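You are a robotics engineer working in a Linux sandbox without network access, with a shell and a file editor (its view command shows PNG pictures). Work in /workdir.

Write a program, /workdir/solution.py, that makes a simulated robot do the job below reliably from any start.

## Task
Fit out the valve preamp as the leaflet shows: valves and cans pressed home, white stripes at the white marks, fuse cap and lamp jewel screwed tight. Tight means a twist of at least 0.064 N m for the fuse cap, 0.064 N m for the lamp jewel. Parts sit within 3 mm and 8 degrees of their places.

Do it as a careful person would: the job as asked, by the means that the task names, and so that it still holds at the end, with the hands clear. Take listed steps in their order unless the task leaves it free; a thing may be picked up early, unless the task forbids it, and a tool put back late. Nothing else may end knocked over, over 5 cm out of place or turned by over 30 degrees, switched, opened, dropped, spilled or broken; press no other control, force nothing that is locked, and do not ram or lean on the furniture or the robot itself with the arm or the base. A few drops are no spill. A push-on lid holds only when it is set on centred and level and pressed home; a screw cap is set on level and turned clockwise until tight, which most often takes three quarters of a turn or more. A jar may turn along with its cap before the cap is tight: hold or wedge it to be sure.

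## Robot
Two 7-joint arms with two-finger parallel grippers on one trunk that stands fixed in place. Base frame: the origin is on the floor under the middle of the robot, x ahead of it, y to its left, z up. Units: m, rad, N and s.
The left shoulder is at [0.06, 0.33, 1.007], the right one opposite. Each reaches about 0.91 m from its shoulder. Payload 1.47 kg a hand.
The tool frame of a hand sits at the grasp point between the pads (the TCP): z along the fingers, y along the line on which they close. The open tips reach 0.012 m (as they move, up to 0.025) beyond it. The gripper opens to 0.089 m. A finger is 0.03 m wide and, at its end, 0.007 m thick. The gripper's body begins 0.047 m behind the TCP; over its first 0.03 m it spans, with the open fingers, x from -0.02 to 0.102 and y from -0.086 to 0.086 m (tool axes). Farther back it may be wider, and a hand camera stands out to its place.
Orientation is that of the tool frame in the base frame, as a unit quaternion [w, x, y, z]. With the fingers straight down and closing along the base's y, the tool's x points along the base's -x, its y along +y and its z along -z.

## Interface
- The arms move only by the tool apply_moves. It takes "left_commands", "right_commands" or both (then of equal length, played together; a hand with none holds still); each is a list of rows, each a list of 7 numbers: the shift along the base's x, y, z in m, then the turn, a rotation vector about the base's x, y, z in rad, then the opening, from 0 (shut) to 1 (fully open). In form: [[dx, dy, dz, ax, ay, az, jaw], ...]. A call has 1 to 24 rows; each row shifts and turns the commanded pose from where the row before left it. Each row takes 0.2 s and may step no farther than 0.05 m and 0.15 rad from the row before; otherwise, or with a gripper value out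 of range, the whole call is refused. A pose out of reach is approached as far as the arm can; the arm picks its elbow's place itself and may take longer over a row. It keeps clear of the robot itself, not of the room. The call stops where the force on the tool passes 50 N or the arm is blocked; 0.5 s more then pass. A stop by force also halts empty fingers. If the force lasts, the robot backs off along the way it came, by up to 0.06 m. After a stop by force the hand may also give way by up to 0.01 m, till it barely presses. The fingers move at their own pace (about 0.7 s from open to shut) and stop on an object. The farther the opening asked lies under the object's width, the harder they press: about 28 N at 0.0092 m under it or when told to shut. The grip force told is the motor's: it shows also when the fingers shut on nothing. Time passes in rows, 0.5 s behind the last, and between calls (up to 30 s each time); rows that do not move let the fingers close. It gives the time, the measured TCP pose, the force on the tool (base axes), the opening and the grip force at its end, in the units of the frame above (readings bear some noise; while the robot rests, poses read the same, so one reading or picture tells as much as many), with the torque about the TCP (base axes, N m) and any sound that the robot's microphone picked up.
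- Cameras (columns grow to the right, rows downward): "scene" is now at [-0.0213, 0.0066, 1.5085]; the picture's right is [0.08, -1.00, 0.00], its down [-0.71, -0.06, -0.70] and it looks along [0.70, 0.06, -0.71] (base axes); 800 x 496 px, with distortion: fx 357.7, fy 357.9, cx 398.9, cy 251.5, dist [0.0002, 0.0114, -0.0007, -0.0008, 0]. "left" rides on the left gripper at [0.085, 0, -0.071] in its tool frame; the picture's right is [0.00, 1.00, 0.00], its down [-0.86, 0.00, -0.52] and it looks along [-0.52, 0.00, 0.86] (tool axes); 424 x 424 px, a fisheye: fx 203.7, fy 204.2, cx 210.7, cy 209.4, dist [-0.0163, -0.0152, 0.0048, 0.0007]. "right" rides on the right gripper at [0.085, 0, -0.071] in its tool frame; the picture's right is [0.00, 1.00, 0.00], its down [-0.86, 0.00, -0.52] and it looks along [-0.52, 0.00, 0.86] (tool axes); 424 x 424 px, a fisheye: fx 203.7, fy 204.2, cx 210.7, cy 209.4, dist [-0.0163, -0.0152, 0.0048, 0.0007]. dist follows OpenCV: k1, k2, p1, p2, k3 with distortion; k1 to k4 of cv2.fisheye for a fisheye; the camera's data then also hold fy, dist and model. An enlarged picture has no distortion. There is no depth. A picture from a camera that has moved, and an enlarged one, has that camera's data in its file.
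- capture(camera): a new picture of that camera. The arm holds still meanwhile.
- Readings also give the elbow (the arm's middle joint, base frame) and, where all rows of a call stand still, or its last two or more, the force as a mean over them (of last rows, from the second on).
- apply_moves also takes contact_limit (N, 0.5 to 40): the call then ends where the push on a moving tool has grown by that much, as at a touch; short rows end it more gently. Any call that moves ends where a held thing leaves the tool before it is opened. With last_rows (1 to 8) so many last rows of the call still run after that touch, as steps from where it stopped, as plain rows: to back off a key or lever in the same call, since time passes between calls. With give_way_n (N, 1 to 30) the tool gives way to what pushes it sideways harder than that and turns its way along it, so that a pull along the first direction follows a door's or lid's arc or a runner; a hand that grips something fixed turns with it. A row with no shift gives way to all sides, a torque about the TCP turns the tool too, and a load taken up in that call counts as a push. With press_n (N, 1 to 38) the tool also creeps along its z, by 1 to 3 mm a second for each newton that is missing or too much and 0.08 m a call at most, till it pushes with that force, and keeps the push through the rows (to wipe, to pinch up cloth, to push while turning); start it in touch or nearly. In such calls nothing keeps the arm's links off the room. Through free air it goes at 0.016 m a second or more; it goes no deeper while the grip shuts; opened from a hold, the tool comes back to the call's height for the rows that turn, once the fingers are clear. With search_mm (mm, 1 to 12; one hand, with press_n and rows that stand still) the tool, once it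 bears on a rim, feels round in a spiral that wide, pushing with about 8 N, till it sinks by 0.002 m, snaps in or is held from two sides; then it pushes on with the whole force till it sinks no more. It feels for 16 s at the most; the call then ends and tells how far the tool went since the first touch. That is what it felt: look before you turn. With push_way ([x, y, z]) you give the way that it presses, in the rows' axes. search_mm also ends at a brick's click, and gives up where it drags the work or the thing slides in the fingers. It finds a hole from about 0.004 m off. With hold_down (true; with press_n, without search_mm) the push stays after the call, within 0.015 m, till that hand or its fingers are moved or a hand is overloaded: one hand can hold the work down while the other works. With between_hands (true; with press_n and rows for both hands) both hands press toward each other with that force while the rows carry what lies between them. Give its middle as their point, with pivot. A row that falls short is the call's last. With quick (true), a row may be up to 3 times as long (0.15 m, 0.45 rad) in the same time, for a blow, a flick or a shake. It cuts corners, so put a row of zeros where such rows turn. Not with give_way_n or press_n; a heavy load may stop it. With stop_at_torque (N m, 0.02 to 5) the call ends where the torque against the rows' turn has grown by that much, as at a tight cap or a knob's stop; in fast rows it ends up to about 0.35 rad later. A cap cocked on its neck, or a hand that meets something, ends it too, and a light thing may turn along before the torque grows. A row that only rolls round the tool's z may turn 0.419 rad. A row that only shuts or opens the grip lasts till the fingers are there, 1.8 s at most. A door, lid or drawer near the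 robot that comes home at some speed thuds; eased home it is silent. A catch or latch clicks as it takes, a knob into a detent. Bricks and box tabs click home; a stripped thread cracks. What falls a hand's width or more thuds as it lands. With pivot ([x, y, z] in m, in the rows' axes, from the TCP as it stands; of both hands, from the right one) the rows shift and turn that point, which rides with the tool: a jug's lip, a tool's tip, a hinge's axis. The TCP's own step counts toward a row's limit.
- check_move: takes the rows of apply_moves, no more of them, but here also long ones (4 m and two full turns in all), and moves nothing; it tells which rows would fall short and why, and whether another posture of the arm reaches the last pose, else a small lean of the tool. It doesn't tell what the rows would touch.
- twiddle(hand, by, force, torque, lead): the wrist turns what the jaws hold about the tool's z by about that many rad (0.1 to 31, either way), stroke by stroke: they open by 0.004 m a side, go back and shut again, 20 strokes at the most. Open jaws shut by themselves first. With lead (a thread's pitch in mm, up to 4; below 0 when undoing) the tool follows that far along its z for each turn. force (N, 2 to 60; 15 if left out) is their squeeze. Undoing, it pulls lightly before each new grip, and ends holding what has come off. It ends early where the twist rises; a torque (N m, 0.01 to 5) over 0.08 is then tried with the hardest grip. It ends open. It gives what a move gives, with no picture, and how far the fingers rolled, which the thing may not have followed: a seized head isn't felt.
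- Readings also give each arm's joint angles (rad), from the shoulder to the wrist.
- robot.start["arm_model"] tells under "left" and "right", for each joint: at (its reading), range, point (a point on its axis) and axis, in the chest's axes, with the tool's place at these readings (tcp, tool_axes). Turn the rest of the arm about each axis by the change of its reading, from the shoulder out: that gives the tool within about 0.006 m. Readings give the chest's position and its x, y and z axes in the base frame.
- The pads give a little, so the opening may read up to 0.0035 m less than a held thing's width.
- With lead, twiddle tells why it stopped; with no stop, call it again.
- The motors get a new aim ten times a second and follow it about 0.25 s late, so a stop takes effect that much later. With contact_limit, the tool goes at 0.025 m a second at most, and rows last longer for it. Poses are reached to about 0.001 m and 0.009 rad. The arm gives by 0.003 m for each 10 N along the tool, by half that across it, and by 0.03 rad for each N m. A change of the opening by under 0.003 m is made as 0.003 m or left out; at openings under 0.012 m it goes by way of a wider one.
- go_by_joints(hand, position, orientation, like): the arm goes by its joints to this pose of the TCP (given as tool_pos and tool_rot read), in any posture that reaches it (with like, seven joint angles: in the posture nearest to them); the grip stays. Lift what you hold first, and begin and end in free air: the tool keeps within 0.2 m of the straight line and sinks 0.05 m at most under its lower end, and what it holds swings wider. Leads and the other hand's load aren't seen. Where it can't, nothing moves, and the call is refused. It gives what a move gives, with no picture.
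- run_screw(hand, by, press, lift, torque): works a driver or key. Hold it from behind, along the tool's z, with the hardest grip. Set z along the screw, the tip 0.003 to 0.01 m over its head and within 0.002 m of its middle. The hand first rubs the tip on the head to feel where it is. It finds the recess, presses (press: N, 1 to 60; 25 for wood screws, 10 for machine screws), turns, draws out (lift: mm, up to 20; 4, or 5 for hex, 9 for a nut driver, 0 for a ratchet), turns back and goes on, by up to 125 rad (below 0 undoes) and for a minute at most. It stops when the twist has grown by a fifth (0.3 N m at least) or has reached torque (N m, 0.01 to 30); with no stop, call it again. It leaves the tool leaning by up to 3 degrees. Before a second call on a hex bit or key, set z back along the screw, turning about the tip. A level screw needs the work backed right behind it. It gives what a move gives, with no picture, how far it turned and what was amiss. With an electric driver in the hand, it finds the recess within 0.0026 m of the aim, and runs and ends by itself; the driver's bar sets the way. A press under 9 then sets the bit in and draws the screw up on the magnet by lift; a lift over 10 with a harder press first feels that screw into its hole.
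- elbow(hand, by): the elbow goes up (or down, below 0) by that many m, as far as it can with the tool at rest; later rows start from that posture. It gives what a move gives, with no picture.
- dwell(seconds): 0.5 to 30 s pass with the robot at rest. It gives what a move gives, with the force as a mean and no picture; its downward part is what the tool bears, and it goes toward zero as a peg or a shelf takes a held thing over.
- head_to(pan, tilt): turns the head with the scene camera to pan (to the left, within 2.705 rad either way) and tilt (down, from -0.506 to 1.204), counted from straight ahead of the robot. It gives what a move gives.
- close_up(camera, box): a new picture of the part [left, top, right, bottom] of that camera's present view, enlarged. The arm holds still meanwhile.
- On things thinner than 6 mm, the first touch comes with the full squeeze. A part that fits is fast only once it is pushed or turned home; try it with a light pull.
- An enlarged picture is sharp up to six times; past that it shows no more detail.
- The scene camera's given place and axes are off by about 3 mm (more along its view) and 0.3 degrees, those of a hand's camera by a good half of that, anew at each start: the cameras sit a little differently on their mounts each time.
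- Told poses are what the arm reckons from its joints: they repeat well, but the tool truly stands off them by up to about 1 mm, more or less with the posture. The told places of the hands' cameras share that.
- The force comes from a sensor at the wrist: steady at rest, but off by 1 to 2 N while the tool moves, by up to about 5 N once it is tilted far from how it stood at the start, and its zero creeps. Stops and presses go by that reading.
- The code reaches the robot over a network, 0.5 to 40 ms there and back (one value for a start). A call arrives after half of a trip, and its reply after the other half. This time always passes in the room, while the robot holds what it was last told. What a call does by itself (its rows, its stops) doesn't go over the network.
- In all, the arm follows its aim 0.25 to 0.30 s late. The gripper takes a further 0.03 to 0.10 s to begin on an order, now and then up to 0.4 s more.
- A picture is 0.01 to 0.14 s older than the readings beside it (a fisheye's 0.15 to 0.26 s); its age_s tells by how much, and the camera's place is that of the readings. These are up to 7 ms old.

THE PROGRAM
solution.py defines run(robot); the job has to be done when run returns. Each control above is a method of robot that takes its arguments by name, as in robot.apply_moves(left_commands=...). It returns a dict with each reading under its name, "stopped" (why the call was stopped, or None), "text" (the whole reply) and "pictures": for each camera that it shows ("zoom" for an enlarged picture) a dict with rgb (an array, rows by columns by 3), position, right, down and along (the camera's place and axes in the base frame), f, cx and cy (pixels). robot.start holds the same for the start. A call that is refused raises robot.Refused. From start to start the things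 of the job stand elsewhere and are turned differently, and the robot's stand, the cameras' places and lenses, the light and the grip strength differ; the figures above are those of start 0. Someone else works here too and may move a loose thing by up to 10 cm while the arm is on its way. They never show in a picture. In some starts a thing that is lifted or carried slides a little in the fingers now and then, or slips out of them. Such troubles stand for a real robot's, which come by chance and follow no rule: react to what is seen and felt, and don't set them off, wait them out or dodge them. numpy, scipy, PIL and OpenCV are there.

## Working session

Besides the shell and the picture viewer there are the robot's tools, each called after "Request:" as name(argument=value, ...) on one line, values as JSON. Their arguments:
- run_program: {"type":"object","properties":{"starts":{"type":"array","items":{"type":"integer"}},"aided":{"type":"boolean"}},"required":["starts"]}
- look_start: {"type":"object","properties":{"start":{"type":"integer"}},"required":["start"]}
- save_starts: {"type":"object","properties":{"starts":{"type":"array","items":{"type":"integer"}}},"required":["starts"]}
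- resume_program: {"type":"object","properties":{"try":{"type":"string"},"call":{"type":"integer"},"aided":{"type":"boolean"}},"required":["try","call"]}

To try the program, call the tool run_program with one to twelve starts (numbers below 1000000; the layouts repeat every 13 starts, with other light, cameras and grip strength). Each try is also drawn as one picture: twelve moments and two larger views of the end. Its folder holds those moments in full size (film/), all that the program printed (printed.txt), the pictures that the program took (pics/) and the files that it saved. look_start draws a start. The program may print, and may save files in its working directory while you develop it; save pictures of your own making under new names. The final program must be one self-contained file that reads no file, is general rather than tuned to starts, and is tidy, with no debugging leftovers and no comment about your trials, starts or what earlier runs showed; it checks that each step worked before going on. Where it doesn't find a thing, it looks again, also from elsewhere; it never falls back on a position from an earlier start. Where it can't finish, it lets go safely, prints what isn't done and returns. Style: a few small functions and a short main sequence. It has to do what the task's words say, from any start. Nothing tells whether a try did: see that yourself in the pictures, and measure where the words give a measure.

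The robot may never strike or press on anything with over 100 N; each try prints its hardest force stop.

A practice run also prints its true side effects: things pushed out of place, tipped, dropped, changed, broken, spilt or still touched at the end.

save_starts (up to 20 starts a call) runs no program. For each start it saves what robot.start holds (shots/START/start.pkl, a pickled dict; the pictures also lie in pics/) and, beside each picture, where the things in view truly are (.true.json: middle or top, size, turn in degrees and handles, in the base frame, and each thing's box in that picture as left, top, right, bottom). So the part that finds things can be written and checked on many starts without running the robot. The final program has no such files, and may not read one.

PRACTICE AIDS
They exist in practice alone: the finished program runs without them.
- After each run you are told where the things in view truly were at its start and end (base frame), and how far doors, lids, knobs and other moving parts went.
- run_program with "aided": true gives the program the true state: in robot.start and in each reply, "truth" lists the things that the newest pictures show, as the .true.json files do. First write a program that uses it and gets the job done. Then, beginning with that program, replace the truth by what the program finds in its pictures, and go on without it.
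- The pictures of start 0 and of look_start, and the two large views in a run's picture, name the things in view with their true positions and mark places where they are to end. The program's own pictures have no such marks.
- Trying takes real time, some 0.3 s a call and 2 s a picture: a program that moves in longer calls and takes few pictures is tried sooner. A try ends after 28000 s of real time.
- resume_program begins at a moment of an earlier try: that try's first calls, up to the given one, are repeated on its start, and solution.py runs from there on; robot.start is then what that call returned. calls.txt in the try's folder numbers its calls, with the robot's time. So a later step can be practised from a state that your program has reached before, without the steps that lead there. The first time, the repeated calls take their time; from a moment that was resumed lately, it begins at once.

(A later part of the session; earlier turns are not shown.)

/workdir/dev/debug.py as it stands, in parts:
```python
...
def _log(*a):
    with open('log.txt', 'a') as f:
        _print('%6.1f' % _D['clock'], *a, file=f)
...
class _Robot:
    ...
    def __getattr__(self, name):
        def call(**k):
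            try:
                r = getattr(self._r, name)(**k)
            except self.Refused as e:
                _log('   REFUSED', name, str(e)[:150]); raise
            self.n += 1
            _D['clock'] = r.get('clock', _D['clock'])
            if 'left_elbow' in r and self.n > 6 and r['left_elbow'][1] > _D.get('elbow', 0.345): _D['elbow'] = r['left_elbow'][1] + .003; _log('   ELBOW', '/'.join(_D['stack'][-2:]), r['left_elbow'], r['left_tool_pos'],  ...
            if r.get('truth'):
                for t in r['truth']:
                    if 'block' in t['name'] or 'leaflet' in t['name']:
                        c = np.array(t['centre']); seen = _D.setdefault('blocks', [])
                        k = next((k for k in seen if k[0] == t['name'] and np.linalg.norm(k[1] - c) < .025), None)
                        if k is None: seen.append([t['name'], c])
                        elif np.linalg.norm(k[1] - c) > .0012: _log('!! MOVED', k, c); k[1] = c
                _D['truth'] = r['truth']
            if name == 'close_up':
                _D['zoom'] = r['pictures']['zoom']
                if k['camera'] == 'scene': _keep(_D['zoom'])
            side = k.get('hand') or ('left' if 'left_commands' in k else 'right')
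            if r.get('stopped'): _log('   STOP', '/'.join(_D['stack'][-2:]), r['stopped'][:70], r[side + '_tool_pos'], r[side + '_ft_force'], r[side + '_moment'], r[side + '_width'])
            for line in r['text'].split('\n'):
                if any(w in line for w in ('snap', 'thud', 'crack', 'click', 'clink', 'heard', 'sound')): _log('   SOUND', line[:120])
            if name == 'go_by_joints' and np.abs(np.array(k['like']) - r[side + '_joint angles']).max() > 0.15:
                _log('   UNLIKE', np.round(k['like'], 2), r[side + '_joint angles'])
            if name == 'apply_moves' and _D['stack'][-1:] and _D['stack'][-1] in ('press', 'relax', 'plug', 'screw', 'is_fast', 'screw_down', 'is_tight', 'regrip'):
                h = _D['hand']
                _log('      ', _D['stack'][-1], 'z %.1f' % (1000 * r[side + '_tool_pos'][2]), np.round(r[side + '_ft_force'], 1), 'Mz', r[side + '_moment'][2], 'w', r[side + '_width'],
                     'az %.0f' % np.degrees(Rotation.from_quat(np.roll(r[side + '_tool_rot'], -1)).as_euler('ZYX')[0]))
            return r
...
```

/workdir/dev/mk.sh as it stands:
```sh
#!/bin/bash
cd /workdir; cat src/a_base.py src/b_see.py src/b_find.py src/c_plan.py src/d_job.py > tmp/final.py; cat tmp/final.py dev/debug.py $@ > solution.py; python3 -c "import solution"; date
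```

Request:
run_program(starts=[44,62,65,66,67,68,72,73], aided=true)

```text
start 44: the program crashed; ended at 2 s after 1 calls; force stops 0; side effects: none; picture: runs/035_start44/film.png
truly, at the start (base frame, m): valve preamp middle [0.78, -0.035, 0.797], turned -90.0 degrees; output valve middle [0.674, 0.341, 0.799], turned -14.0 degrees; rectifier valve middle [0.699, 0.274, 0.789], turned -119.0 degrees; small valve middle [0.638, 0.251, 0.782], turned -69.0 degrees; small valve middle [0.612, 0.318, 0.782], turned -69.0 degrees; small valve middle [0.556, 0.296, 0.782], turned -69.0 degrees; shield can middle [0.613, -0.169, 0.772], turned -98.0 degrees; shield can middle [0.649, -0.225, 0.772], turned -105.0 degrees; shield can middle [0.583, -0.045, 0.772], turned -125.0 degrees; fuse cap middle [0.542, -0.146, 0.753], turned -112.0 degrees; lamp jewel middle [0.599, -0.234, 0.752], turned -121.0 degrees; door lever middle [0.339, 0.522, 1.021], turned to -0.0 degrees (shut 0.0, open 40.0); valve holder middle [0.629, 0.286, 0.75], turned -69.0 degrees; tall block middle [0.57, -0.282, 0.78], turned -94.0 degrees; tall block middle [0.643, -0.282, 0.78], turned -87.0 degrees; short block middle [0.563, -0.356, 0.755], turned -86.0 degrees
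truly, at the end (base frame, m): valve preamp middle [0.78, -0.035, 0.797], turned -90.0 degrees; output valve middle [0.674, 0.341, 0.799], turned -14.0 degrees; rectifier valve middle [0.699, 0.274, 0.789], turned -119.0 degrees; small valve middle [0.638, 0.251, 0.782], turned -69.0 degrees; small valve middle [0.612, 0.318, 0.782], turned -69.0 degrees; small valve middle [0.556, 0.296, 0.782], turned -69.0 degrees; shield can middle [0.613, -0.169, 0.772], turned -98.0 degrees; shield can middle [0.649, -0.225, 0.772], turned -105.0 degrees; shield can middle [0.583, -0.045, 0.772], turned -125.0 degrees; fuse cap middle [0.542, -0.146, 0.753], turned -112.0 degrees; lamp jewel middle [0.599, -0.234, 0.752], turned -121.0 degrees; door lever middle [0.339, 0.522, 1.021], turned to -0.0 degrees (shut 0.0, open 40.0); valve holder middle [0.629, 0.286, 0.75], turned -69.0 degrees; tall block middle [0.57, -0.282, 0.78], turned -94.0 degrees; tall block middle [0.643, -0.282, 0.78], turned -87.0 degrees; short block middle [0.563, -0.356, 0.755], turned -86.0 degrees
truly, parts that move: door lever turns from 0 (shut) to 40 (open) degrees: -0 at the start, -0 to -0 on the way, -0 at the end
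Traceback (most recent call last):
  File "solution.py", line 1236, in run
    _run(_Robot(robot))
    ~~~~^^^^^^^^^^^^^^^
  File "solution.py", line 1120, in run
    hand.roll_over()
    ~~~~~~~~~~~~~~^^
  File "solution.py", line 275, in roll_over
    self.play(self.rows(turn=-np.sign(self.joints[6]) * self.sign * np.pi * UP, swing=0.4))
    ~~~~~~~~~^^^^^^^^^^^^^^^^^^^^^^^^^^^^^^^^^^^^^^^^^^^^^^^^^^^^^^^^^^^^^^^^^^^^^^^^^^^^^^
  File "solution.py", line 174, in play
    self.reply = self.robot.apply_moves(**{self.side + '_commands': rows[i:i + 24]}, **options)
                 ~~~~~~~~~~~~~~~~~~~~~~^^^^^^^^^^^^^^^^^^^^^^^^^^^^^^^^^^^^^^^^^^^^^^^^^^^^^^^^
  File "solution.py", line 1172, in call
    side = k.get('hand') or ('left' if 'left_commands' in k else 'right')
           ^^^^^
AttributeError: 'NoneType' object has no attribute 'get'

start 62: the program crashed; ended at 2 s after 1 calls; force stops 0; side effects: none; picture: runs/035_start62/film.png
truly, at the start (base frame, m): valve preamp middle [0.841, -0.034, 0.797], turned -82.0 degrees; output valve middle [0.714, 0.335, 0.799], turned -38.0 degrees; rectifier valve middle [0.711, 0.263, 0.789], turned -143.0 degrees; small valve middle [0.645, 0.267, 0.782], turned -93.0 degrees; small valve middle [0.648, 0.339, 0.782], turned -93.0 degrees; small valve middle [0.588, 0.341, 0.782], turned -93.0 degrees; shield can middle [0.558, -0.041, 0.772], turned -113.0 degrees; shield can middle [0.644, -0.211, 0.772], turned -82.0 degrees; shield can middle [0.631, 0.019, 0.772], turned -99.0 degrees; fuse cap middle [0.706, 0.024, 0.753], turned -114.0 degrees; lamp jewel middle [0.579, -0.156, 0.752], turned -93.0 degrees; door lever middle [0.339, 0.522, 1.021], turned to -0.0 degrees (shut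 0.0, open 40.0); valve holder middle [0.651, 0.302, 0.75], turned -93.0 degrees; tall block middle [0.57, -0.282, 0.78], turned -94.0 degrees; tall block middle [0.643, -0.282, 0.78], turned -87.0 degrees
truly, at the end (base frame, m): valve preamp middle [0.841, -0.034, 0.797], turned -82.0 degrees; output valve middle [0.714, 0.335, 0.799], turned -38.0 degrees; rectifier valve middle [0.711, 0.263, 0.789], turned -143.0 degrees; small valve middle [0.645, 0.267, 0.782], turned -93.0 degrees; small valve middle [0.648, 0.339, 0.782], turned -93.0 degrees; small valve middle [0.588, 0.341, 0.782], turned -93.0 degrees; shield can middle [0.558, -0.041, 0.772], turned -113.0 degrees; shield can middle [0.644, -0.211, 0.772], turned -82.0 degrees; shield can middle [0.631, 0.019, 0.772], turned -99.0 degrees; fuse cap middle [0.706, 0.024, 0.753], turned -114.0 degrees; lamp jewel middle [0.579, -0.156, 0.752], turned -93.0 degrees; door lever middle [0.339, 0.522, 1.021], turned to -0.0 degrees (shut 0.0, open 40.0); valve holder middle [0.651, 0.302, 0.75], turned -93.0 degrees; tall block middle [0.57, -0.282, 0.78], turned -94.0 degrees; tall block middle [0.643, -0.282, 0.78], turned -87.0 degrees
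truly, parts that move: door lever turns from 0 (shut) to 40 (open) degrees: -0 at the start, -0 to -0 on the way, -0 at the end
Traceback (most recent call last):
  File "solution.py", line 1236, in run
    _run(_Robot(robot))
    ~~~~^^^^^^^^^^^^^^^
  File "solution.py", line 1120, in run
    hand.roll_over()
    ~~~~~~~~~~~~~~^^
  File "solution.py", line 275, in roll_over
    self.play(self.rows(turn=-np.sign(self.joints[6]) * self.sign * np.pi * UP, swing=0.4))
    ~~~~~~~~~^^^^^^^^^^^^^^^^^^^^^^^^^^^^^^^^^^^^^^^^^^^^^^^^^^^^^^^^^^^^^^^^^^^^^^^^^^^^^^
  File "solution.py", line 174, in play
    self.reply = self.robot.apply_moves(**{self.side + '_commands': rows[i:i + 24]}, **options)
                 ~~~~~~~~~~~~~~~~~~~~~~^^^^^^^^^^^^^^^^^^^^^^^^^^^^^^^^^^^^^^^^^^^^^^^^^^^^^^^^
  File "solution.py", line 1172, in call
    side = k.get('hand') or ('left' if 'left_commands' in k else 'right')
           ^^^^^
AttributeError: 'NoneType' object has no attribute 'get'

start 65: the program crashed; ended at 2 s after 1 calls; force stops 0; side effects: none; picture: runs/035_start65/film.png
truly, at the start (base frame, m): valve preamp middle [0.772, 0.011, 0.797], turned -93.0 degrees; output valve middle [0.744, 0.297, 0.799], turned -62.0 degrees; rectifier valve middle [0.712, 0.233, 0.789], turned -167.0 degrees; small valve middle [0.653, 0.263, 0.782], turned -117.0 degrees; small valve middle [0.685, 0.327, 0.782], turned -117.0 degrees; small valve middle [0.632, 0.354, 0.782], turned -117.0 degrees; shield can middle [0.641, -0.139, 0.772], turned -56.0 degrees; shield can middle [0.754, -0.201, 0.772], turned -79.0 degrees; shield can middle [0.636, 0.002, 0.772], turned -104.0 degrees; fuse cap middle [0.644, -0.083, 0.753], turned -116.0 degrees; lamp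 jewel middle [0.591, -0.06, 0.752], turned -52.0 degrees; valve holder middle [0.673, 0.293, 0.75], turned -117.0 degrees; tall block middle [0.57, -0.282, 0.78], turned -94.0 degrees
truly, at the end (base frame, m): valve preamp middle [0.772, 0.011, 0.797], turned -93.0 degrees; output valve middle [0.744, 0.297, 0.799], turned -62.0 degrees; rectifier valve middle [0.712, 0.233, 0.789], turned -167.0 degrees; small valve middle [0.653, 0.263, 0.782], turned -117.0 degrees; small valve middle [0.685, 0.327, 0.782], turned -117.0 degrees; small valve middle [0.632, 0.354, 0.782], turned -117.0 degrees; shield can middle [0.641, -0.139, 0.772], turned -56.0 degrees; shield can middle [0.754, -0.201, 0.772], turned -79.0 degrees; shield can middle [0.636, 0.002, 0.772], turned -104.0 degrees; fuse cap middle [0.644, -0.083, 0.753], turned -116.0 degrees; lamp jewel middle [0.591, -0.06, 0.752], turned -52.0 degrees; door lever middle [0.339, 0.522, 1.021], turned to -0.0 degrees (shut 0.0, open 40.0); valve holder middle [0.673, 0.293, 0.75], turned -117.0 degrees; tall block middle [0.57, -0.282, 0.78], turned -94.0 degrees
truly, parts that move: door lever turns from 0 (shut) to 40 (open) degrees: -0 at the start, -0 to -0 on the way, -0 at the end
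Traceback (most recent call last):
  File "solution.py", line 1236, in run
    _run(_Robot(robot))
    ~~~~^^^^^^^^^^^^^^^
  File "solution.py", line 1120, in run
    hand.roll_over()
    ~~~~~~~~~~~~~~^^
  File "solution.py", line 275, in roll_over
    self.play(self.rows(turn=-np.sign(self.joints[6]) * self.sign * np.pi * UP, swing=0.4))
    ~~~~~~~~~^^^^^^^^^^^^^^^^^^^^^^^^^^^^^^^^^^^^^^^^^^^^^^^^^^^^^^^^^^^^^^^^^^^^^^^^^^^^^^
  File "solution.py", line 174, in play
    self.reply = self.robot.apply_moves(**{self.side + '_commands': rows[i:i + 24]}, **options)
                 ~~~~~~~~~~~~~~~~~~~~~~^^^^^^^^^^^^^^^^^^^^^^^^^^^^^^^^^^^^^^^^^^^^^^^^^^^^^^^^
  File "solution.py", line 1172, in call
    side = k.get('hand') or ('left' if 'left_commands' in k else 'right')
           ^^^^^
AttributeError: 'NoneType' object has no attribute 'get'

start 66: the program crashed; ended at 2 s after 1 calls; force stops 0; side effects: none; picture: runs/035_start66/film.png
truly, at the start (base frame, m): valve preamp middle [0.811, 0.031, 0.797], turned -91.0 degrees; output valve middle [0.728, 0.343, 0.799], turned -52.0 degrees; rectifier valve middle [0.707, 0.274, 0.789], turned -157.0 degrees; small valve middle [0.644, 0.293, 0.782], turned -107.0 degrees; small valve middle [0.664, 0.362, 0.782], turned -107.0 degrees; small valve middle [0.607, 0.379, 0.782], turned -107.0 degrees; shield can middle [0.693, -0.159, 0.772], turned -103.0 degrees; shield can middle [0.623, -0.22, 0.772], turned -111.0 degrees; shield can middle [0.648, -0.093, 0.772], turned -101.0 degrees; fuse cap middle [0.693, -0.229, 0.753], turned -115.0 degrees; lamp jewel middle [0.551, -0.168, 0.752], turned -108.0 degrees; door lever middle [0.339, 0.522, 1.021], turned to -0.0 degrees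 (shut 0.0, open 40.0); tall block middle [0.57, -0.282, 0.78], turned -94.0 degrees; door middle [0.05, 0.522, 0.999], turned to 0.0 degrees (shut 0.0, open 100.0); tall block middle [0.643, -0.282, 0.78], turned -87.0 degrees; valve holder middle [0.658, 0.326, 0.75], turned -107.0 degrees
truly, at the end (base frame, m): valve preamp middle [0.811, 0.031, 0.797], turned -91.0 degrees; output valve middle [0.728, 0.343, 0.799], turned -52.0 degrees; rectifier valve middle [0.707, 0.274, 0.789], turned -157.0 degrees; small valve middle [0.644, 0.293, 0.782], turned -107.0 degrees; small valve middle [0.664, 0.362, 0.782], turned -107.0 degrees; small valve middle [0.607, 0.379, 0.782], turned -107.0 degrees; shield can middle [0.693, -0.159, 0.772], turned -103.0 degrees; shield can middle [0.623, -0.22, 0.772], turned -111.0 degrees; shield can middle [0.648, -0.093, 0.772], turned -101.0 degrees; fuse cap middle [0.693, -0.229, 0.753], turned -115.0 degrees; lamp jewel middle [0.551, -0.168, 0.752], turned -108.0 degrees; door lever middle [0.339, 0.522, 1.021], turned to -0.0 degrees (shut 0.0, open 40.0); tall block middle [0.57, -0.282, 0.78], turned -94.0 degrees; door middle [0.05, 0.522, 0.999], turned to 0.0 degrees (shut 0.0, open 100.0); tall block middle [0.643, -0.282, 0.78], turned -87.0 degrees; valve holder middle [0.658, 0.326, 0.75], turned -107.0 degrees
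truly, parts that move: door lever turns from 0 (shut) to 40 (open) degrees: -0 at the start, -0 to -0 on the way, -0 at the end; door turns from 0 (shut) to 100 (open) degrees: 0 at the start, 0 to 0 on the way, 0 at the end
Traceback (most recent call last):
  File "solution.py", line 1236, in run
    _run(_Robot(robot))
    ~~~~^^^^^^^^^^^^^^^
  File "solution.py", line 1120, in run
    hand.roll_over()
    ~~~~~~~~~~~~~~^^
  File "solution.py", line 275, in roll_over
    self.play(self.rows(turn=-np.sign(self.joints[6]) * self.sign * np.pi * UP, swing=0.4))
    ~~~~~~~~~^^^^^^^^^^^^^^^^^^^^^^^^^^^^^^^^^^^^^^^^^^^^^^^^^^^^^^^^^^^^^^^^^^^^^^^^^^^^^^
  File "solution.py", line 174, in play
    self.reply = self.robot.apply_moves(**{self.side + '_commands': rows[i:i + 24]}, **options)
                 ~~~~~~~~~~~~~~~~~~~~~~^^^^^^^^^^^^^^^^^^^^^^^^^^^^^^^^^^^^^^^^^^^^^^^^^^^^^^^^
  File "solution.py", line 1172, in call
    side = k.get('hand') or ('left' if 'left_commands' in k else 'right')
           ^^^^^
AttributeError: 'NoneType' object has no attribute 'get'

start 67: the program crashed; ended at 2 s after 1 calls; force stops 0; side effects: none; picture: runs/035_start67/film.png
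truly, at the start (base frame, m): valve preamp middle [0.809, 0.005, 0.797], turned -100.0 degrees; output valve middle [0.72, 0.312, 0.799], turned -55.0 degrees; rectifier valve middle [0.695, 0.244, 0.789], turned -160.0 degrees; small valve middle [0.633, 0.267, 0.782], turned -110.0 degrees; small valve middle [0.658, 0.335, 0.782], turned -110.0 degrees; small valve middle [0.602, 0.356, 0.782], turned -110.0 degrees; shield can middle [0.754, -0.195, 0.772], turned -66.0 degrees; shield can middle [0.651, -0.143, 0.772], turned -80.0 degrees; shield can middle [0.589, -0.073, 0.772], turned -85.0 degrees; fuse cap middle [0.656, 0.021, 0.753], turned -80.0 degrees; lamp jewel middle [0.582, -0.222, 0.752], turned -108.0 degrees; door lever middle [0.339, 0.522, 1.021], turned to -0.0 degrees (shut 0.0, open 40.0); tall block middle [0.57, -0.282, 0.78], turned -94.0 degrees; tall block middle [0.643, -0.282, 0.78], turned -87.0 degrees; short block middle [0.563, -0.356, 0.755], turned -86.0 degrees; valve holder middle [0.649, 0.3, 0.75], turned -110.0 degrees
truly, at the end (base frame, m): valve preamp middle [0.809, 0.005, 0.797], turned -100.0 degrees; output valve middle [0.72, 0.312, 0.799], turned -55.0 degrees; rectifier valve middle [0.695, 0.244, 0.789], turned -160.0 degrees; small valve middle [0.633, 0.267, 0.782], turned -110.0 degrees; small valve middle [0.658, 0.335, 0.782], turned -110.0 degrees; small valve middle [0.602, 0.356, 0.782], turned -110.0 degrees; shield can middle [0.754, -0.195, 0.772], turned -66.0 degrees; shield can middle [0.651, -0.143, 0.772], turned -80.0 degrees; shield can middle [0.589, -0.073, 0.772], turned -85.0 degrees; fuse cap middle [0.656, 0.021, 0.753], turned -80.0 degrees; lamp jewel middle [0.582, -0.222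, 0.752], turned -108.0 degrees; door lever middle [0.339, 0.522, 1.021], turned to -0.0 degrees (shut 0.0, open 40.0); tall block middle [0.57, -0.282, 0.78], turned -94.0 degrees; tall block middle [0.643, -0.282, 0.78], turned -87.0 degrees; short block middle [0.563, -0.356, 0.755], turned -86.0 degrees; valve holder middle [0.649, 0.3, 0.75], turned -110.0 degrees
truly, parts that move: door lever turns from 0 (shut) to 40 (open) degrees: -0 at the start, -0 to -0 on the way, -0 at the end
Traceback (most recent call last):
  File "solution.py", line 1236, in run
    _run(_Robot(robot))
    ~~~~^^^^^^^^^^^^^^^
  File "solution.py", line 1120, in run
    hand.roll_over()
    ~~~~~~~~~~~~~~^^
  File "solution.py", line 275, in roll_over
    self.play(self.rows(turn=-np.sign(self.joints[6]) * self.sign * np.pi * UP, swing=0.4))
    ~~~~~~~~~^^^^^^^^^^^^^^^^^^^^^^^^^^^^^^^^^^^^^^^^^^^^^^^^^^^^^^^^^^^^^^^^^^^^^^^^^^^^^^
  File "solution.py", line 174, in play
    self.reply = self.robot.apply_moves(**{self.side + '_commands': rows[i:i + 24]}, **options)
                 ~~~~~~~~~~~~~~~~~~~~~~^^^^^^^^^^^^^^^^^^^^^^^^^^^^^^^^^^^^^^^^^^^^^^^^^^^^^^^^
  File "solution.py", line 1172, in call
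    side = k.get('hand') or ('left' if 'left_commands' in k else 'right')
           ^^^^^
AttributeError: 'NoneType' object has no attribute 'get'

start 68: the program crashed; ended at 2 s after 1 calls; force stops 0; side effects: none; picture: runs/035_start68/film.png
truly, at the start (base frame, m): valve preamp middle [0.782, -0.044, 0.797], turned -91.0 degrees; output valve middle [0.717, 0.312, 0.799], turned 0.0 degrees; rectifier valve middle [0.758, 0.254, 0.789], turned -105.0 degrees; small valve middle [0.705, 0.215, 0.782], turned -55.0 degrees; small valve middle [0.663, 0.274, 0.782], turned -55.0 degrees; small valve middle [0.614, 0.239, 0.782], turned -55.0 degrees; shield can middle [0.661, -0.159, 0.772], turned -92.0 degrees; shield can middle [0.631, -0.226, 0.772], turned -109.0 degrees; shield can middle [0.626, 0.007, 0.772], turned -89.0 degrees; fuse cap middle [0.661, -0.078, 0.753], turned -56.0 degrees; lamp jewel middle [0.583, -0.162, 0.752], turned -85.0 degrees; door lever middle [0.339, 0.522, 1.021], turned to -0.0 degrees (shut 0.0, open 40.0); tall block middle [0.57, -0.282, 0.78], turned -94.0 degrees; tall block middle [0.643, -0.282, 0.78], turned -87.0 degrees; short block middle [0.563, -0.356, 0.755], turned -86.0 degrees; valve holder middle [0.687, 0.247, 0.75], turned -55.0 degrees
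truly, at the end (base frame, m): valve preamp middle [0.782, -0.044, 0.797], turned -91.0 degrees; output valve middle [0.717, 0.312, 0.799], turned 0.0 degrees; rectifier valve middle [0.758, 0.254, 0.789], turned -105.0 degrees; small valve middle [0.705, 0.215, 0.782], turned -55.0 degrees; small valve middle [0.663, 0.274, 0.782], turned -55.0 degrees; small valve middle [0.614, 0.239, 0.782], turned -55.0 degrees; shield can middle [0.661, -0.159, 0.772], turned -92.0 degrees; shield can middle [0.631, -0.226, 0.772], turned -109.0 degrees; shield can middle [0.626, 0.007, 0.772], turned -89.0 degrees; fuse cap middle [0.661, -0.078, 0.753], turned -56.0 degrees; lamp jewel middle [0.583, -0.162, 0.752], turned -85.0 degrees; door lever middle [0.339, 0.522, 1.021], turned to -0.0 degrees (shut 0.0, open 40.0); tall block middle [0.57, -0.282, 0.78], turned -94.0 degrees; tall block middle [0.643, -0.282, 0.78], turned -87.0 degrees; short block middle [0.563, -0.356, 0.755], turned -86.0 degrees; valve holder middle [0.687, 0.247, 0.75], turned -55.0 degrees
truly, parts that move: door lever turns from 0 (shut) to 40 (open) degrees: -0 at the start, -0 to -0 on the way, -0 at the end
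Traceback (most recent call last):
  File "solution.py", line 1236, in run
    _run(_Robot(robot))
    ~~~~^^^^^^^^^^^^^^^
  File "solution.py", line 1120, in run
    hand.roll_over()
    ~~~~~~~~~~~~~~^^
  File "solution.py", line 275, in roll_over
    self.play(self.rows(turn=-np.sign(self.joints[6]) * self.sign * np.pi * UP, swing=0.4))
    ~~~~~~~~~^^^^^^^^^^^^^^^^^^^^^^^^^^^^^^^^^^^^^^^^^^^^^^^^^^^^^^^^^^^^^^^^^^^^^^^^^^^^^^
  File "solution.py", line 174, in play
    self.reply = self.robot.apply_moves(**{self.side + '_commands': rows[i:i + 24]}, **options)
                 ~~~~~~~~~~~~~~~~~~~~~~^^^^^^^^^^^^^^^^^^^^^^^^^^^^^^^^^^^^^^^^^^^^^^^^^^^^^^^^
  File "solution.py", line 1172, in call
    side = k.get('hand') or ('left' if 'left_commands' in k else 'right')
           ^^^^^
AttributeError: 'NoneType' object has no attribute 'get'

start 72: the program crashed; ended at 2 s after 1 calls; force stops 0; side effects: none; picture: runs/035_start72/film.png
truly, at the start (base frame, m): valve preamp middle [0.779, 0.023, 0.797], turned -88.0 degrees; output valve middle [0.708, 0.346, 0.799], turned -28.0 degrees; rectifier valve middle [0.717, 0.275, 0.789], turned -133.0 degrees; small valve middle [0.652, 0.266, 0.782], turned -83.0 degrees; small valve middle [0.642, 0.337, 0.782], turned -83.0 degrees; small valve middle [0.583, 0.329, 0.782], turned -83.0 degrees; shield can middle [0.561, -0.065, 0.772], turned -111.0 degrees; shield can middle [0.527, -0.15, 0.772], turned -90.0 degrees; shield can middle [0.588, -0.007, 0.772], turned -51.0 degrees; fuse cap middle [0.711, -0.172, 0.753], turned -58.0 degrees; lamp jewel middle [0.578, -0.202, 0.752], turned -100.0 degrees; door lever middle [0.339, 0.522, 1.021], turned to -0.0 degrees (shut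 0.0, open 40.0); tall block middle [0.57, -0.282, 0.78], turned -94.0 degrees; valve holder middle [0.651, 0.302, 0.75], turned -83.0 degrees; tall block middle [0.643, -0.282, 0.78], turned -87.0 degrees; short block middle [0.563, -0.356, 0.755], turned -86.0 degrees
truly, at the end (base frame, m): valve preamp middle [0.779, 0.023, 0.797], turned -88.0 degrees; output valve middle [0.708, 0.346, 0.799], turned -28.0 degrees; rectifier valve middle [0.717, 0.275, 0.789], turned -133.0 degrees; small valve middle [0.652, 0.266, 0.782], turned -83.0 degrees; small valve middle [0.642, 0.337, 0.782], turned -83.0 degrees; small valve middle [0.583, 0.329, 0.782], turned -83.0 degrees; shield can middle [0.561, -0.065, 0.772], turned -111.0 degrees; shield can middle [0.527, -0.15, 0.772], turned -90.0 degrees; shield can middle [0.588, -0.007, 0.772], turned -51.0 degrees; fuse cap middle [0.711, -0.172, 0.753], turned -58.0 degrees; lamp jewel middle [0.578, -0.202, 0.752], turned -100.0 degrees; door lever middle [0.339, 0.522, 1.021], turned to -0.0 degrees (shut 0.0, open 40.0); tall block middle [0.57, -0.282, 0.78], turned -94.0 degrees; valve holder middle [0.651, 0.302, 0.75], turned -83.0 degrees; tall block middle [0.643, -0.282, 0.78], turned -87.0 degrees; short block middle [0.563, -0.356, 0.755], turned -86.0 degrees
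truly, parts that move: door lever turns from 0 (shut) to 40 (open) degrees: -0 at the start, -0 to -0 on the way, -0 at the end
Traceback (most recent call last):
  File "solution.py", line 1236, in run
    _run(_Robot(robot))
    ~~~~^^^^^^^^^^^^^^^
  File "solution.py", line 1120, in run
    hand.roll_over()
    ~~~~~~~~~~~~~~^^
  File "solution.py", line 275, in roll_over
    self.play(self.rows(turn=-np.sign(self.joints[6]) * self.sign * np.pi * UP, swing=0.4))
    ~~~~~~~~~^^^^^^^^^^^^^^^^^^^^^^^^^^^^^^^^^^^^^^^^^^^^^^^^^^^^^^^^^^^^^^^^^^^^^^^^^^^^^^
  File "solution.py", line 174, in play
    self.reply = self.robot.apply_moves(**{self.side + '_commands': rows[i:i + 24]}, **options)
                 ~~~~~~~~~~~~~~~~~~~~~~^^^^^^^^^^^^^^^^^^^^^^^^^^^^^^^^^^^^^^^^^^^^^^^^^^^^^^^^
  File "solution.py", line 1172, in call
    side = k.get('hand') or ('left' if 'left_commands' in k else 'right')
           ^^^^^
AttributeError: 'NoneType' object has no attribute 'get'

start 73: the program crashed; ended at 2 s after 1 calls; force stops 0; side effects: none; picture: runs/035_start73/film.png
truly, at the start (base frame, m): valve preamp middle [0.798, -0.028, 0.797], turned -92.0 degrees; output valve middle [0.663, 0.352, 0.799], turned -3.0 degrees; rectifier valve middle [0.702, 0.291, 0.789], turned -108.0 degrees; small valve middle [0.646, 0.256, 0.782], turned -58.0 degrees; small valve middle [0.608, 0.316, 0.782], turned -58.0 degrees; small valve middle [0.557, 0.284, 0.782], turned -58.0 degrees; shield can middle [0.627, -0.139, 0.772], turned -84.0 degrees; shield can middle [0.641, -0.226, 0.772], turned -107.0 degrees; shield can middle [0.673, -0.042, 0.772], turned -96.0 degrees; fuse cap middle [0.565, -0.172, 0.753], turned -90.0 degrees; lamp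 jewel middle [0.553, -0.074, 0.752], turned -123.0 degrees; door lever middle [0.339, 0.522, 1.021], turned to -0.0 degrees (shut 0.0, open 40.0); tall block middle [0.57, -0.282, 0.78], turned -94.0 degrees; tall block middle [0.643, -0.282, 0.78], turned -87.0 degrees; short block middle [0.563, -0.356, 0.755], turned -86.0 degrees; valve holder middle [0.63, 0.288, 0.75], turned -58.0 degrees
truly, at the end (base frame, m): valve preamp middle [0.798, -0.028, 0.797], turned -92.0 degrees; output valve middle [0.663, 0.352, 0.799], turned -3.0 degrees; rectifier valve middle [0.702, 0.291, 0.789], turned -108.0 degrees; small valve middle [0.646, 0.256, 0.782], turned -58.0 degrees; small valve middle [0.608, 0.316, 0.782], turned -58.0 degrees; small valve middle [0.557, 0.284, 0.782], turned -58.0 degrees; shield can middle [0.627, -0.139, 0.772], turned -84.0 degrees; shield can middle [0.641, -0.226, 0.772], turned -107.0 degrees; shield can middle [0.673, -0.042, 0.772], turned -96.0 degrees; fuse cap middle [0.565, -0.172, 0.753], turned -90.0 degrees; lamp jewel middle [0.553, -0.074, 0.752], turned -123.0 degrees; door lever middle [0.339, 0.522, 1.021], turned to -0.0 degrees (shut 0.0, open 40.0); tall block middle [0.57, -0.282, 0.78], turned -94.0 degrees; tall block middle [0.643, -0.282, 0.78], turned -87.0 degrees; short block middle [0.563, -0.356, 0.755], turned -86.0 degrees; valve holder middle [0.63, 0.288, 0.75], turned -58.0 degrees
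truly, parts that move: door lever turns from 0 (shut) to 40 (open) degrees: -0 at the start, -0 to -0 on the way, -0 at the end
Traceback (most recent call last):
  File "solution.py", line 1236, in run
    _run(_Robot(robot))
    ~~~~^^^^^^^^^^^^^^^
  File "solution.py", line 1120, in run
    hand.roll_over()
    ~~~~~~~~~~~~~~^^
  File "solution.py", line 275, in roll_over
    self.play(self.rows(turn=-np.sign(self.joints[6]) * self.sign * np.pi * UP, swing=0.4))
    ~~~~~~~~~^^^^^^^^^^^^^^^^^^^^^^^^^^^^^^^^^^^^^^^^^^^^^^^^^^^^^^^^^^^^^^^^^^^^^^^^^^^^^^
  File "solution.py", line 174, in play
    self.reply = self.robot.apply_moves(**{self.side + '_commands': rows[i:i + 24]}, **options)
                 ~~~~~~~~~~~~~~~~~~~~~~^^^^^^^^^^^^^^^^^^^^^^^^^^^^^^^^^^^^^^^^^^^^^^^^^^^^^^^^
  File "solution.py", line 1172, in call
    side = k.get('hand') or ('left' if 'left_commands' in k else 'right')
           ^^^^^
AttributeError: 'NoneType' object has no attribute 'get'
```

```bash
cd /workdir; python3 - <<'E'
p='/workdir/dev/debug.py'; s=open(p).read()
s=s.replace("k = next((k for k in seen if k[0] == t['name'] and np.linalg.norm(k[1] - c) < .025), None)","q = next((q for q in seen if q[0] == t['name'] and np.linalg.norm(q[1] - c) < .025), None)")
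s=s.replace("if k is None: seen","if q is None: seen").replace("elif np.linalg.norm(k[1] - c) > .0012: _log('!! MOVED', k, c); k[1] = c","elif np.linalg.norm(q[1] - c) > .0012: _log('!! MOVED', q, c); q[1] = c")
open(p,'w').write(s)
E
grep -n -A3 "seen = _D" dev/debug.py; bash dev/mk.sh
```

```text
37:                        c = np.array(t['centre']); seen = _D.setdefault('blocks', [])
38-                        q = next((q for q in seen if q[0] == t['name'] and np.linalg.norm(q[1] - c) < .025), None)
39-                        if q is None: seen.append([t['name'], c])
40-                        elif np.linalg.norm(q[1] - c) > .0012: _log('!! MOVED', q, c); q[1] = c
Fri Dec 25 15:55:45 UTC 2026
```

Request:
run_program(starts=[62], aided=true)

```text
start 62: the program ran to its end; ended at 1002 s after 677 calls; force stops 0; side effects: none; picture: runs/036_start62/film.png
truly, at the start (base frame, m): valve preamp middle [0.841, -0.034, 0.797], turned -82.0 degrees; output valve middle [0.714, 0.335, 0.799], turned -38.0 degrees; rectifier valve middle [0.711, 0.263, 0.789], turned -143.0 degrees; small valve middle [0.645, 0.267, 0.782], turned -93.0 degrees; small valve middle [0.648, 0.339, 0.782], turned -93.0 degrees; small valve middle [0.588, 0.341, 0.782], turned -93.0 degrees; shield can middle [0.558, -0.041, 0.772], turned -113.0 degrees; shield can middle [0.644, -0.211, 0.772], turned -82.0 degrees; shield can middle [0.631, 0.019, 0.772], turned -99.0 degrees; fuse cap middle [0.706, 0.024, 0.753], turned -114.0 degrees; lamp jewel middle [0.579, -0.156, 0.752], turned -93.0 degrees; door lever middle [0.339, 0.522, 1.021], turned to -0.0 degrees (shut 0.0, open 40.0); valve holder middle [0.651, 0.302, 0.75], turned -93.0 degrees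; tall block middle [0.57, -0.282, 0.78], turned -94.0 degrees; tall block middle [0.643, -0.282, 0.78], turned -87.0 degrees
truly, at the end (base frame, m): valve preamp middle [0.841, -0.034, 0.797], turned -82.0 degrees; output valve middle [0.868, 0.071, 0.851], turned -82.0 degrees; rectifier valve middle [0.879, -0.006, 0.84], turned -81.0 degrees; small valve middle [0.807, -0.032, 0.827], turned -118.0 degrees; small valve middle [0.792, 0.081, 0.827], turned -113.0 degrees; small valve middle [0.799, 0.024, 0.827], turned -112.0 degrees; shield can middle [0.792, 0.081, 0.828], turned -139.0 degrees; shield can middle [0.799, 0.024, 0.828], turned -38.0 degrees; shield can middle [0.807, -0.032, 0.828], turned -104.0 degrees; fuse cap middle [0.822, -0.152, 0.82], turned -135.0 degrees; lamp jewel middle [0.815, -0.093, 0.812], turned -113.0 degrees; door lever middle [0.339, 0.522, 1.021], turned to -0.0 degrees (shut 0.0, open 40.0); door middle [0.05, 0.522, 0.999], turned to 0.0 degrees (shut 0.0, open 100.0); tall block middle [0.57, -0.282, 0.78], turned -94.0 degrees; short block middle [0.563, -0.356, 0.755], turned -86.0 degrees; short block middle [0.563, -0.428, 0.755], turned -91.0 degrees
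truly, parts that move: door lever turns from 0 (shut) to 40 (open) degrees: -0 at the start, -0 to -0 on the way, -0 at the end; door turns from 0 (shut) to 100 (open) degrees: 0 at the start, 0 to 0 on the way, 0 at the end
Done.
```

```bash
cd /workdir; python3 dev/an.py 036 | cut -c1-150; grep -h ELBOW runs/036*/log.txt | awk '{print $3,$5}' | sort -k2 | tail -2
```

```text
##### 036_start62
[valve V3 call 184]  239.0 held [ 0.1 1.7 0.1 -0. ] score 0.62 w 0.0209 ('TRUE', ([-0.4, -0.9, 0.9]), 'tilt', 0, 'yaw-amp', -36)
[blue can call 390]  467.6 held [-0.8 1.3 0.4 -0. ] score 0.75 w 0.0295 ('TRUE', ([-1.2, 0.7, 1. ]), 'tilt', 0, 'yaw-amp', -21)
face_mark/carry 0.3491,
face_mark/carry 0.3508,
```

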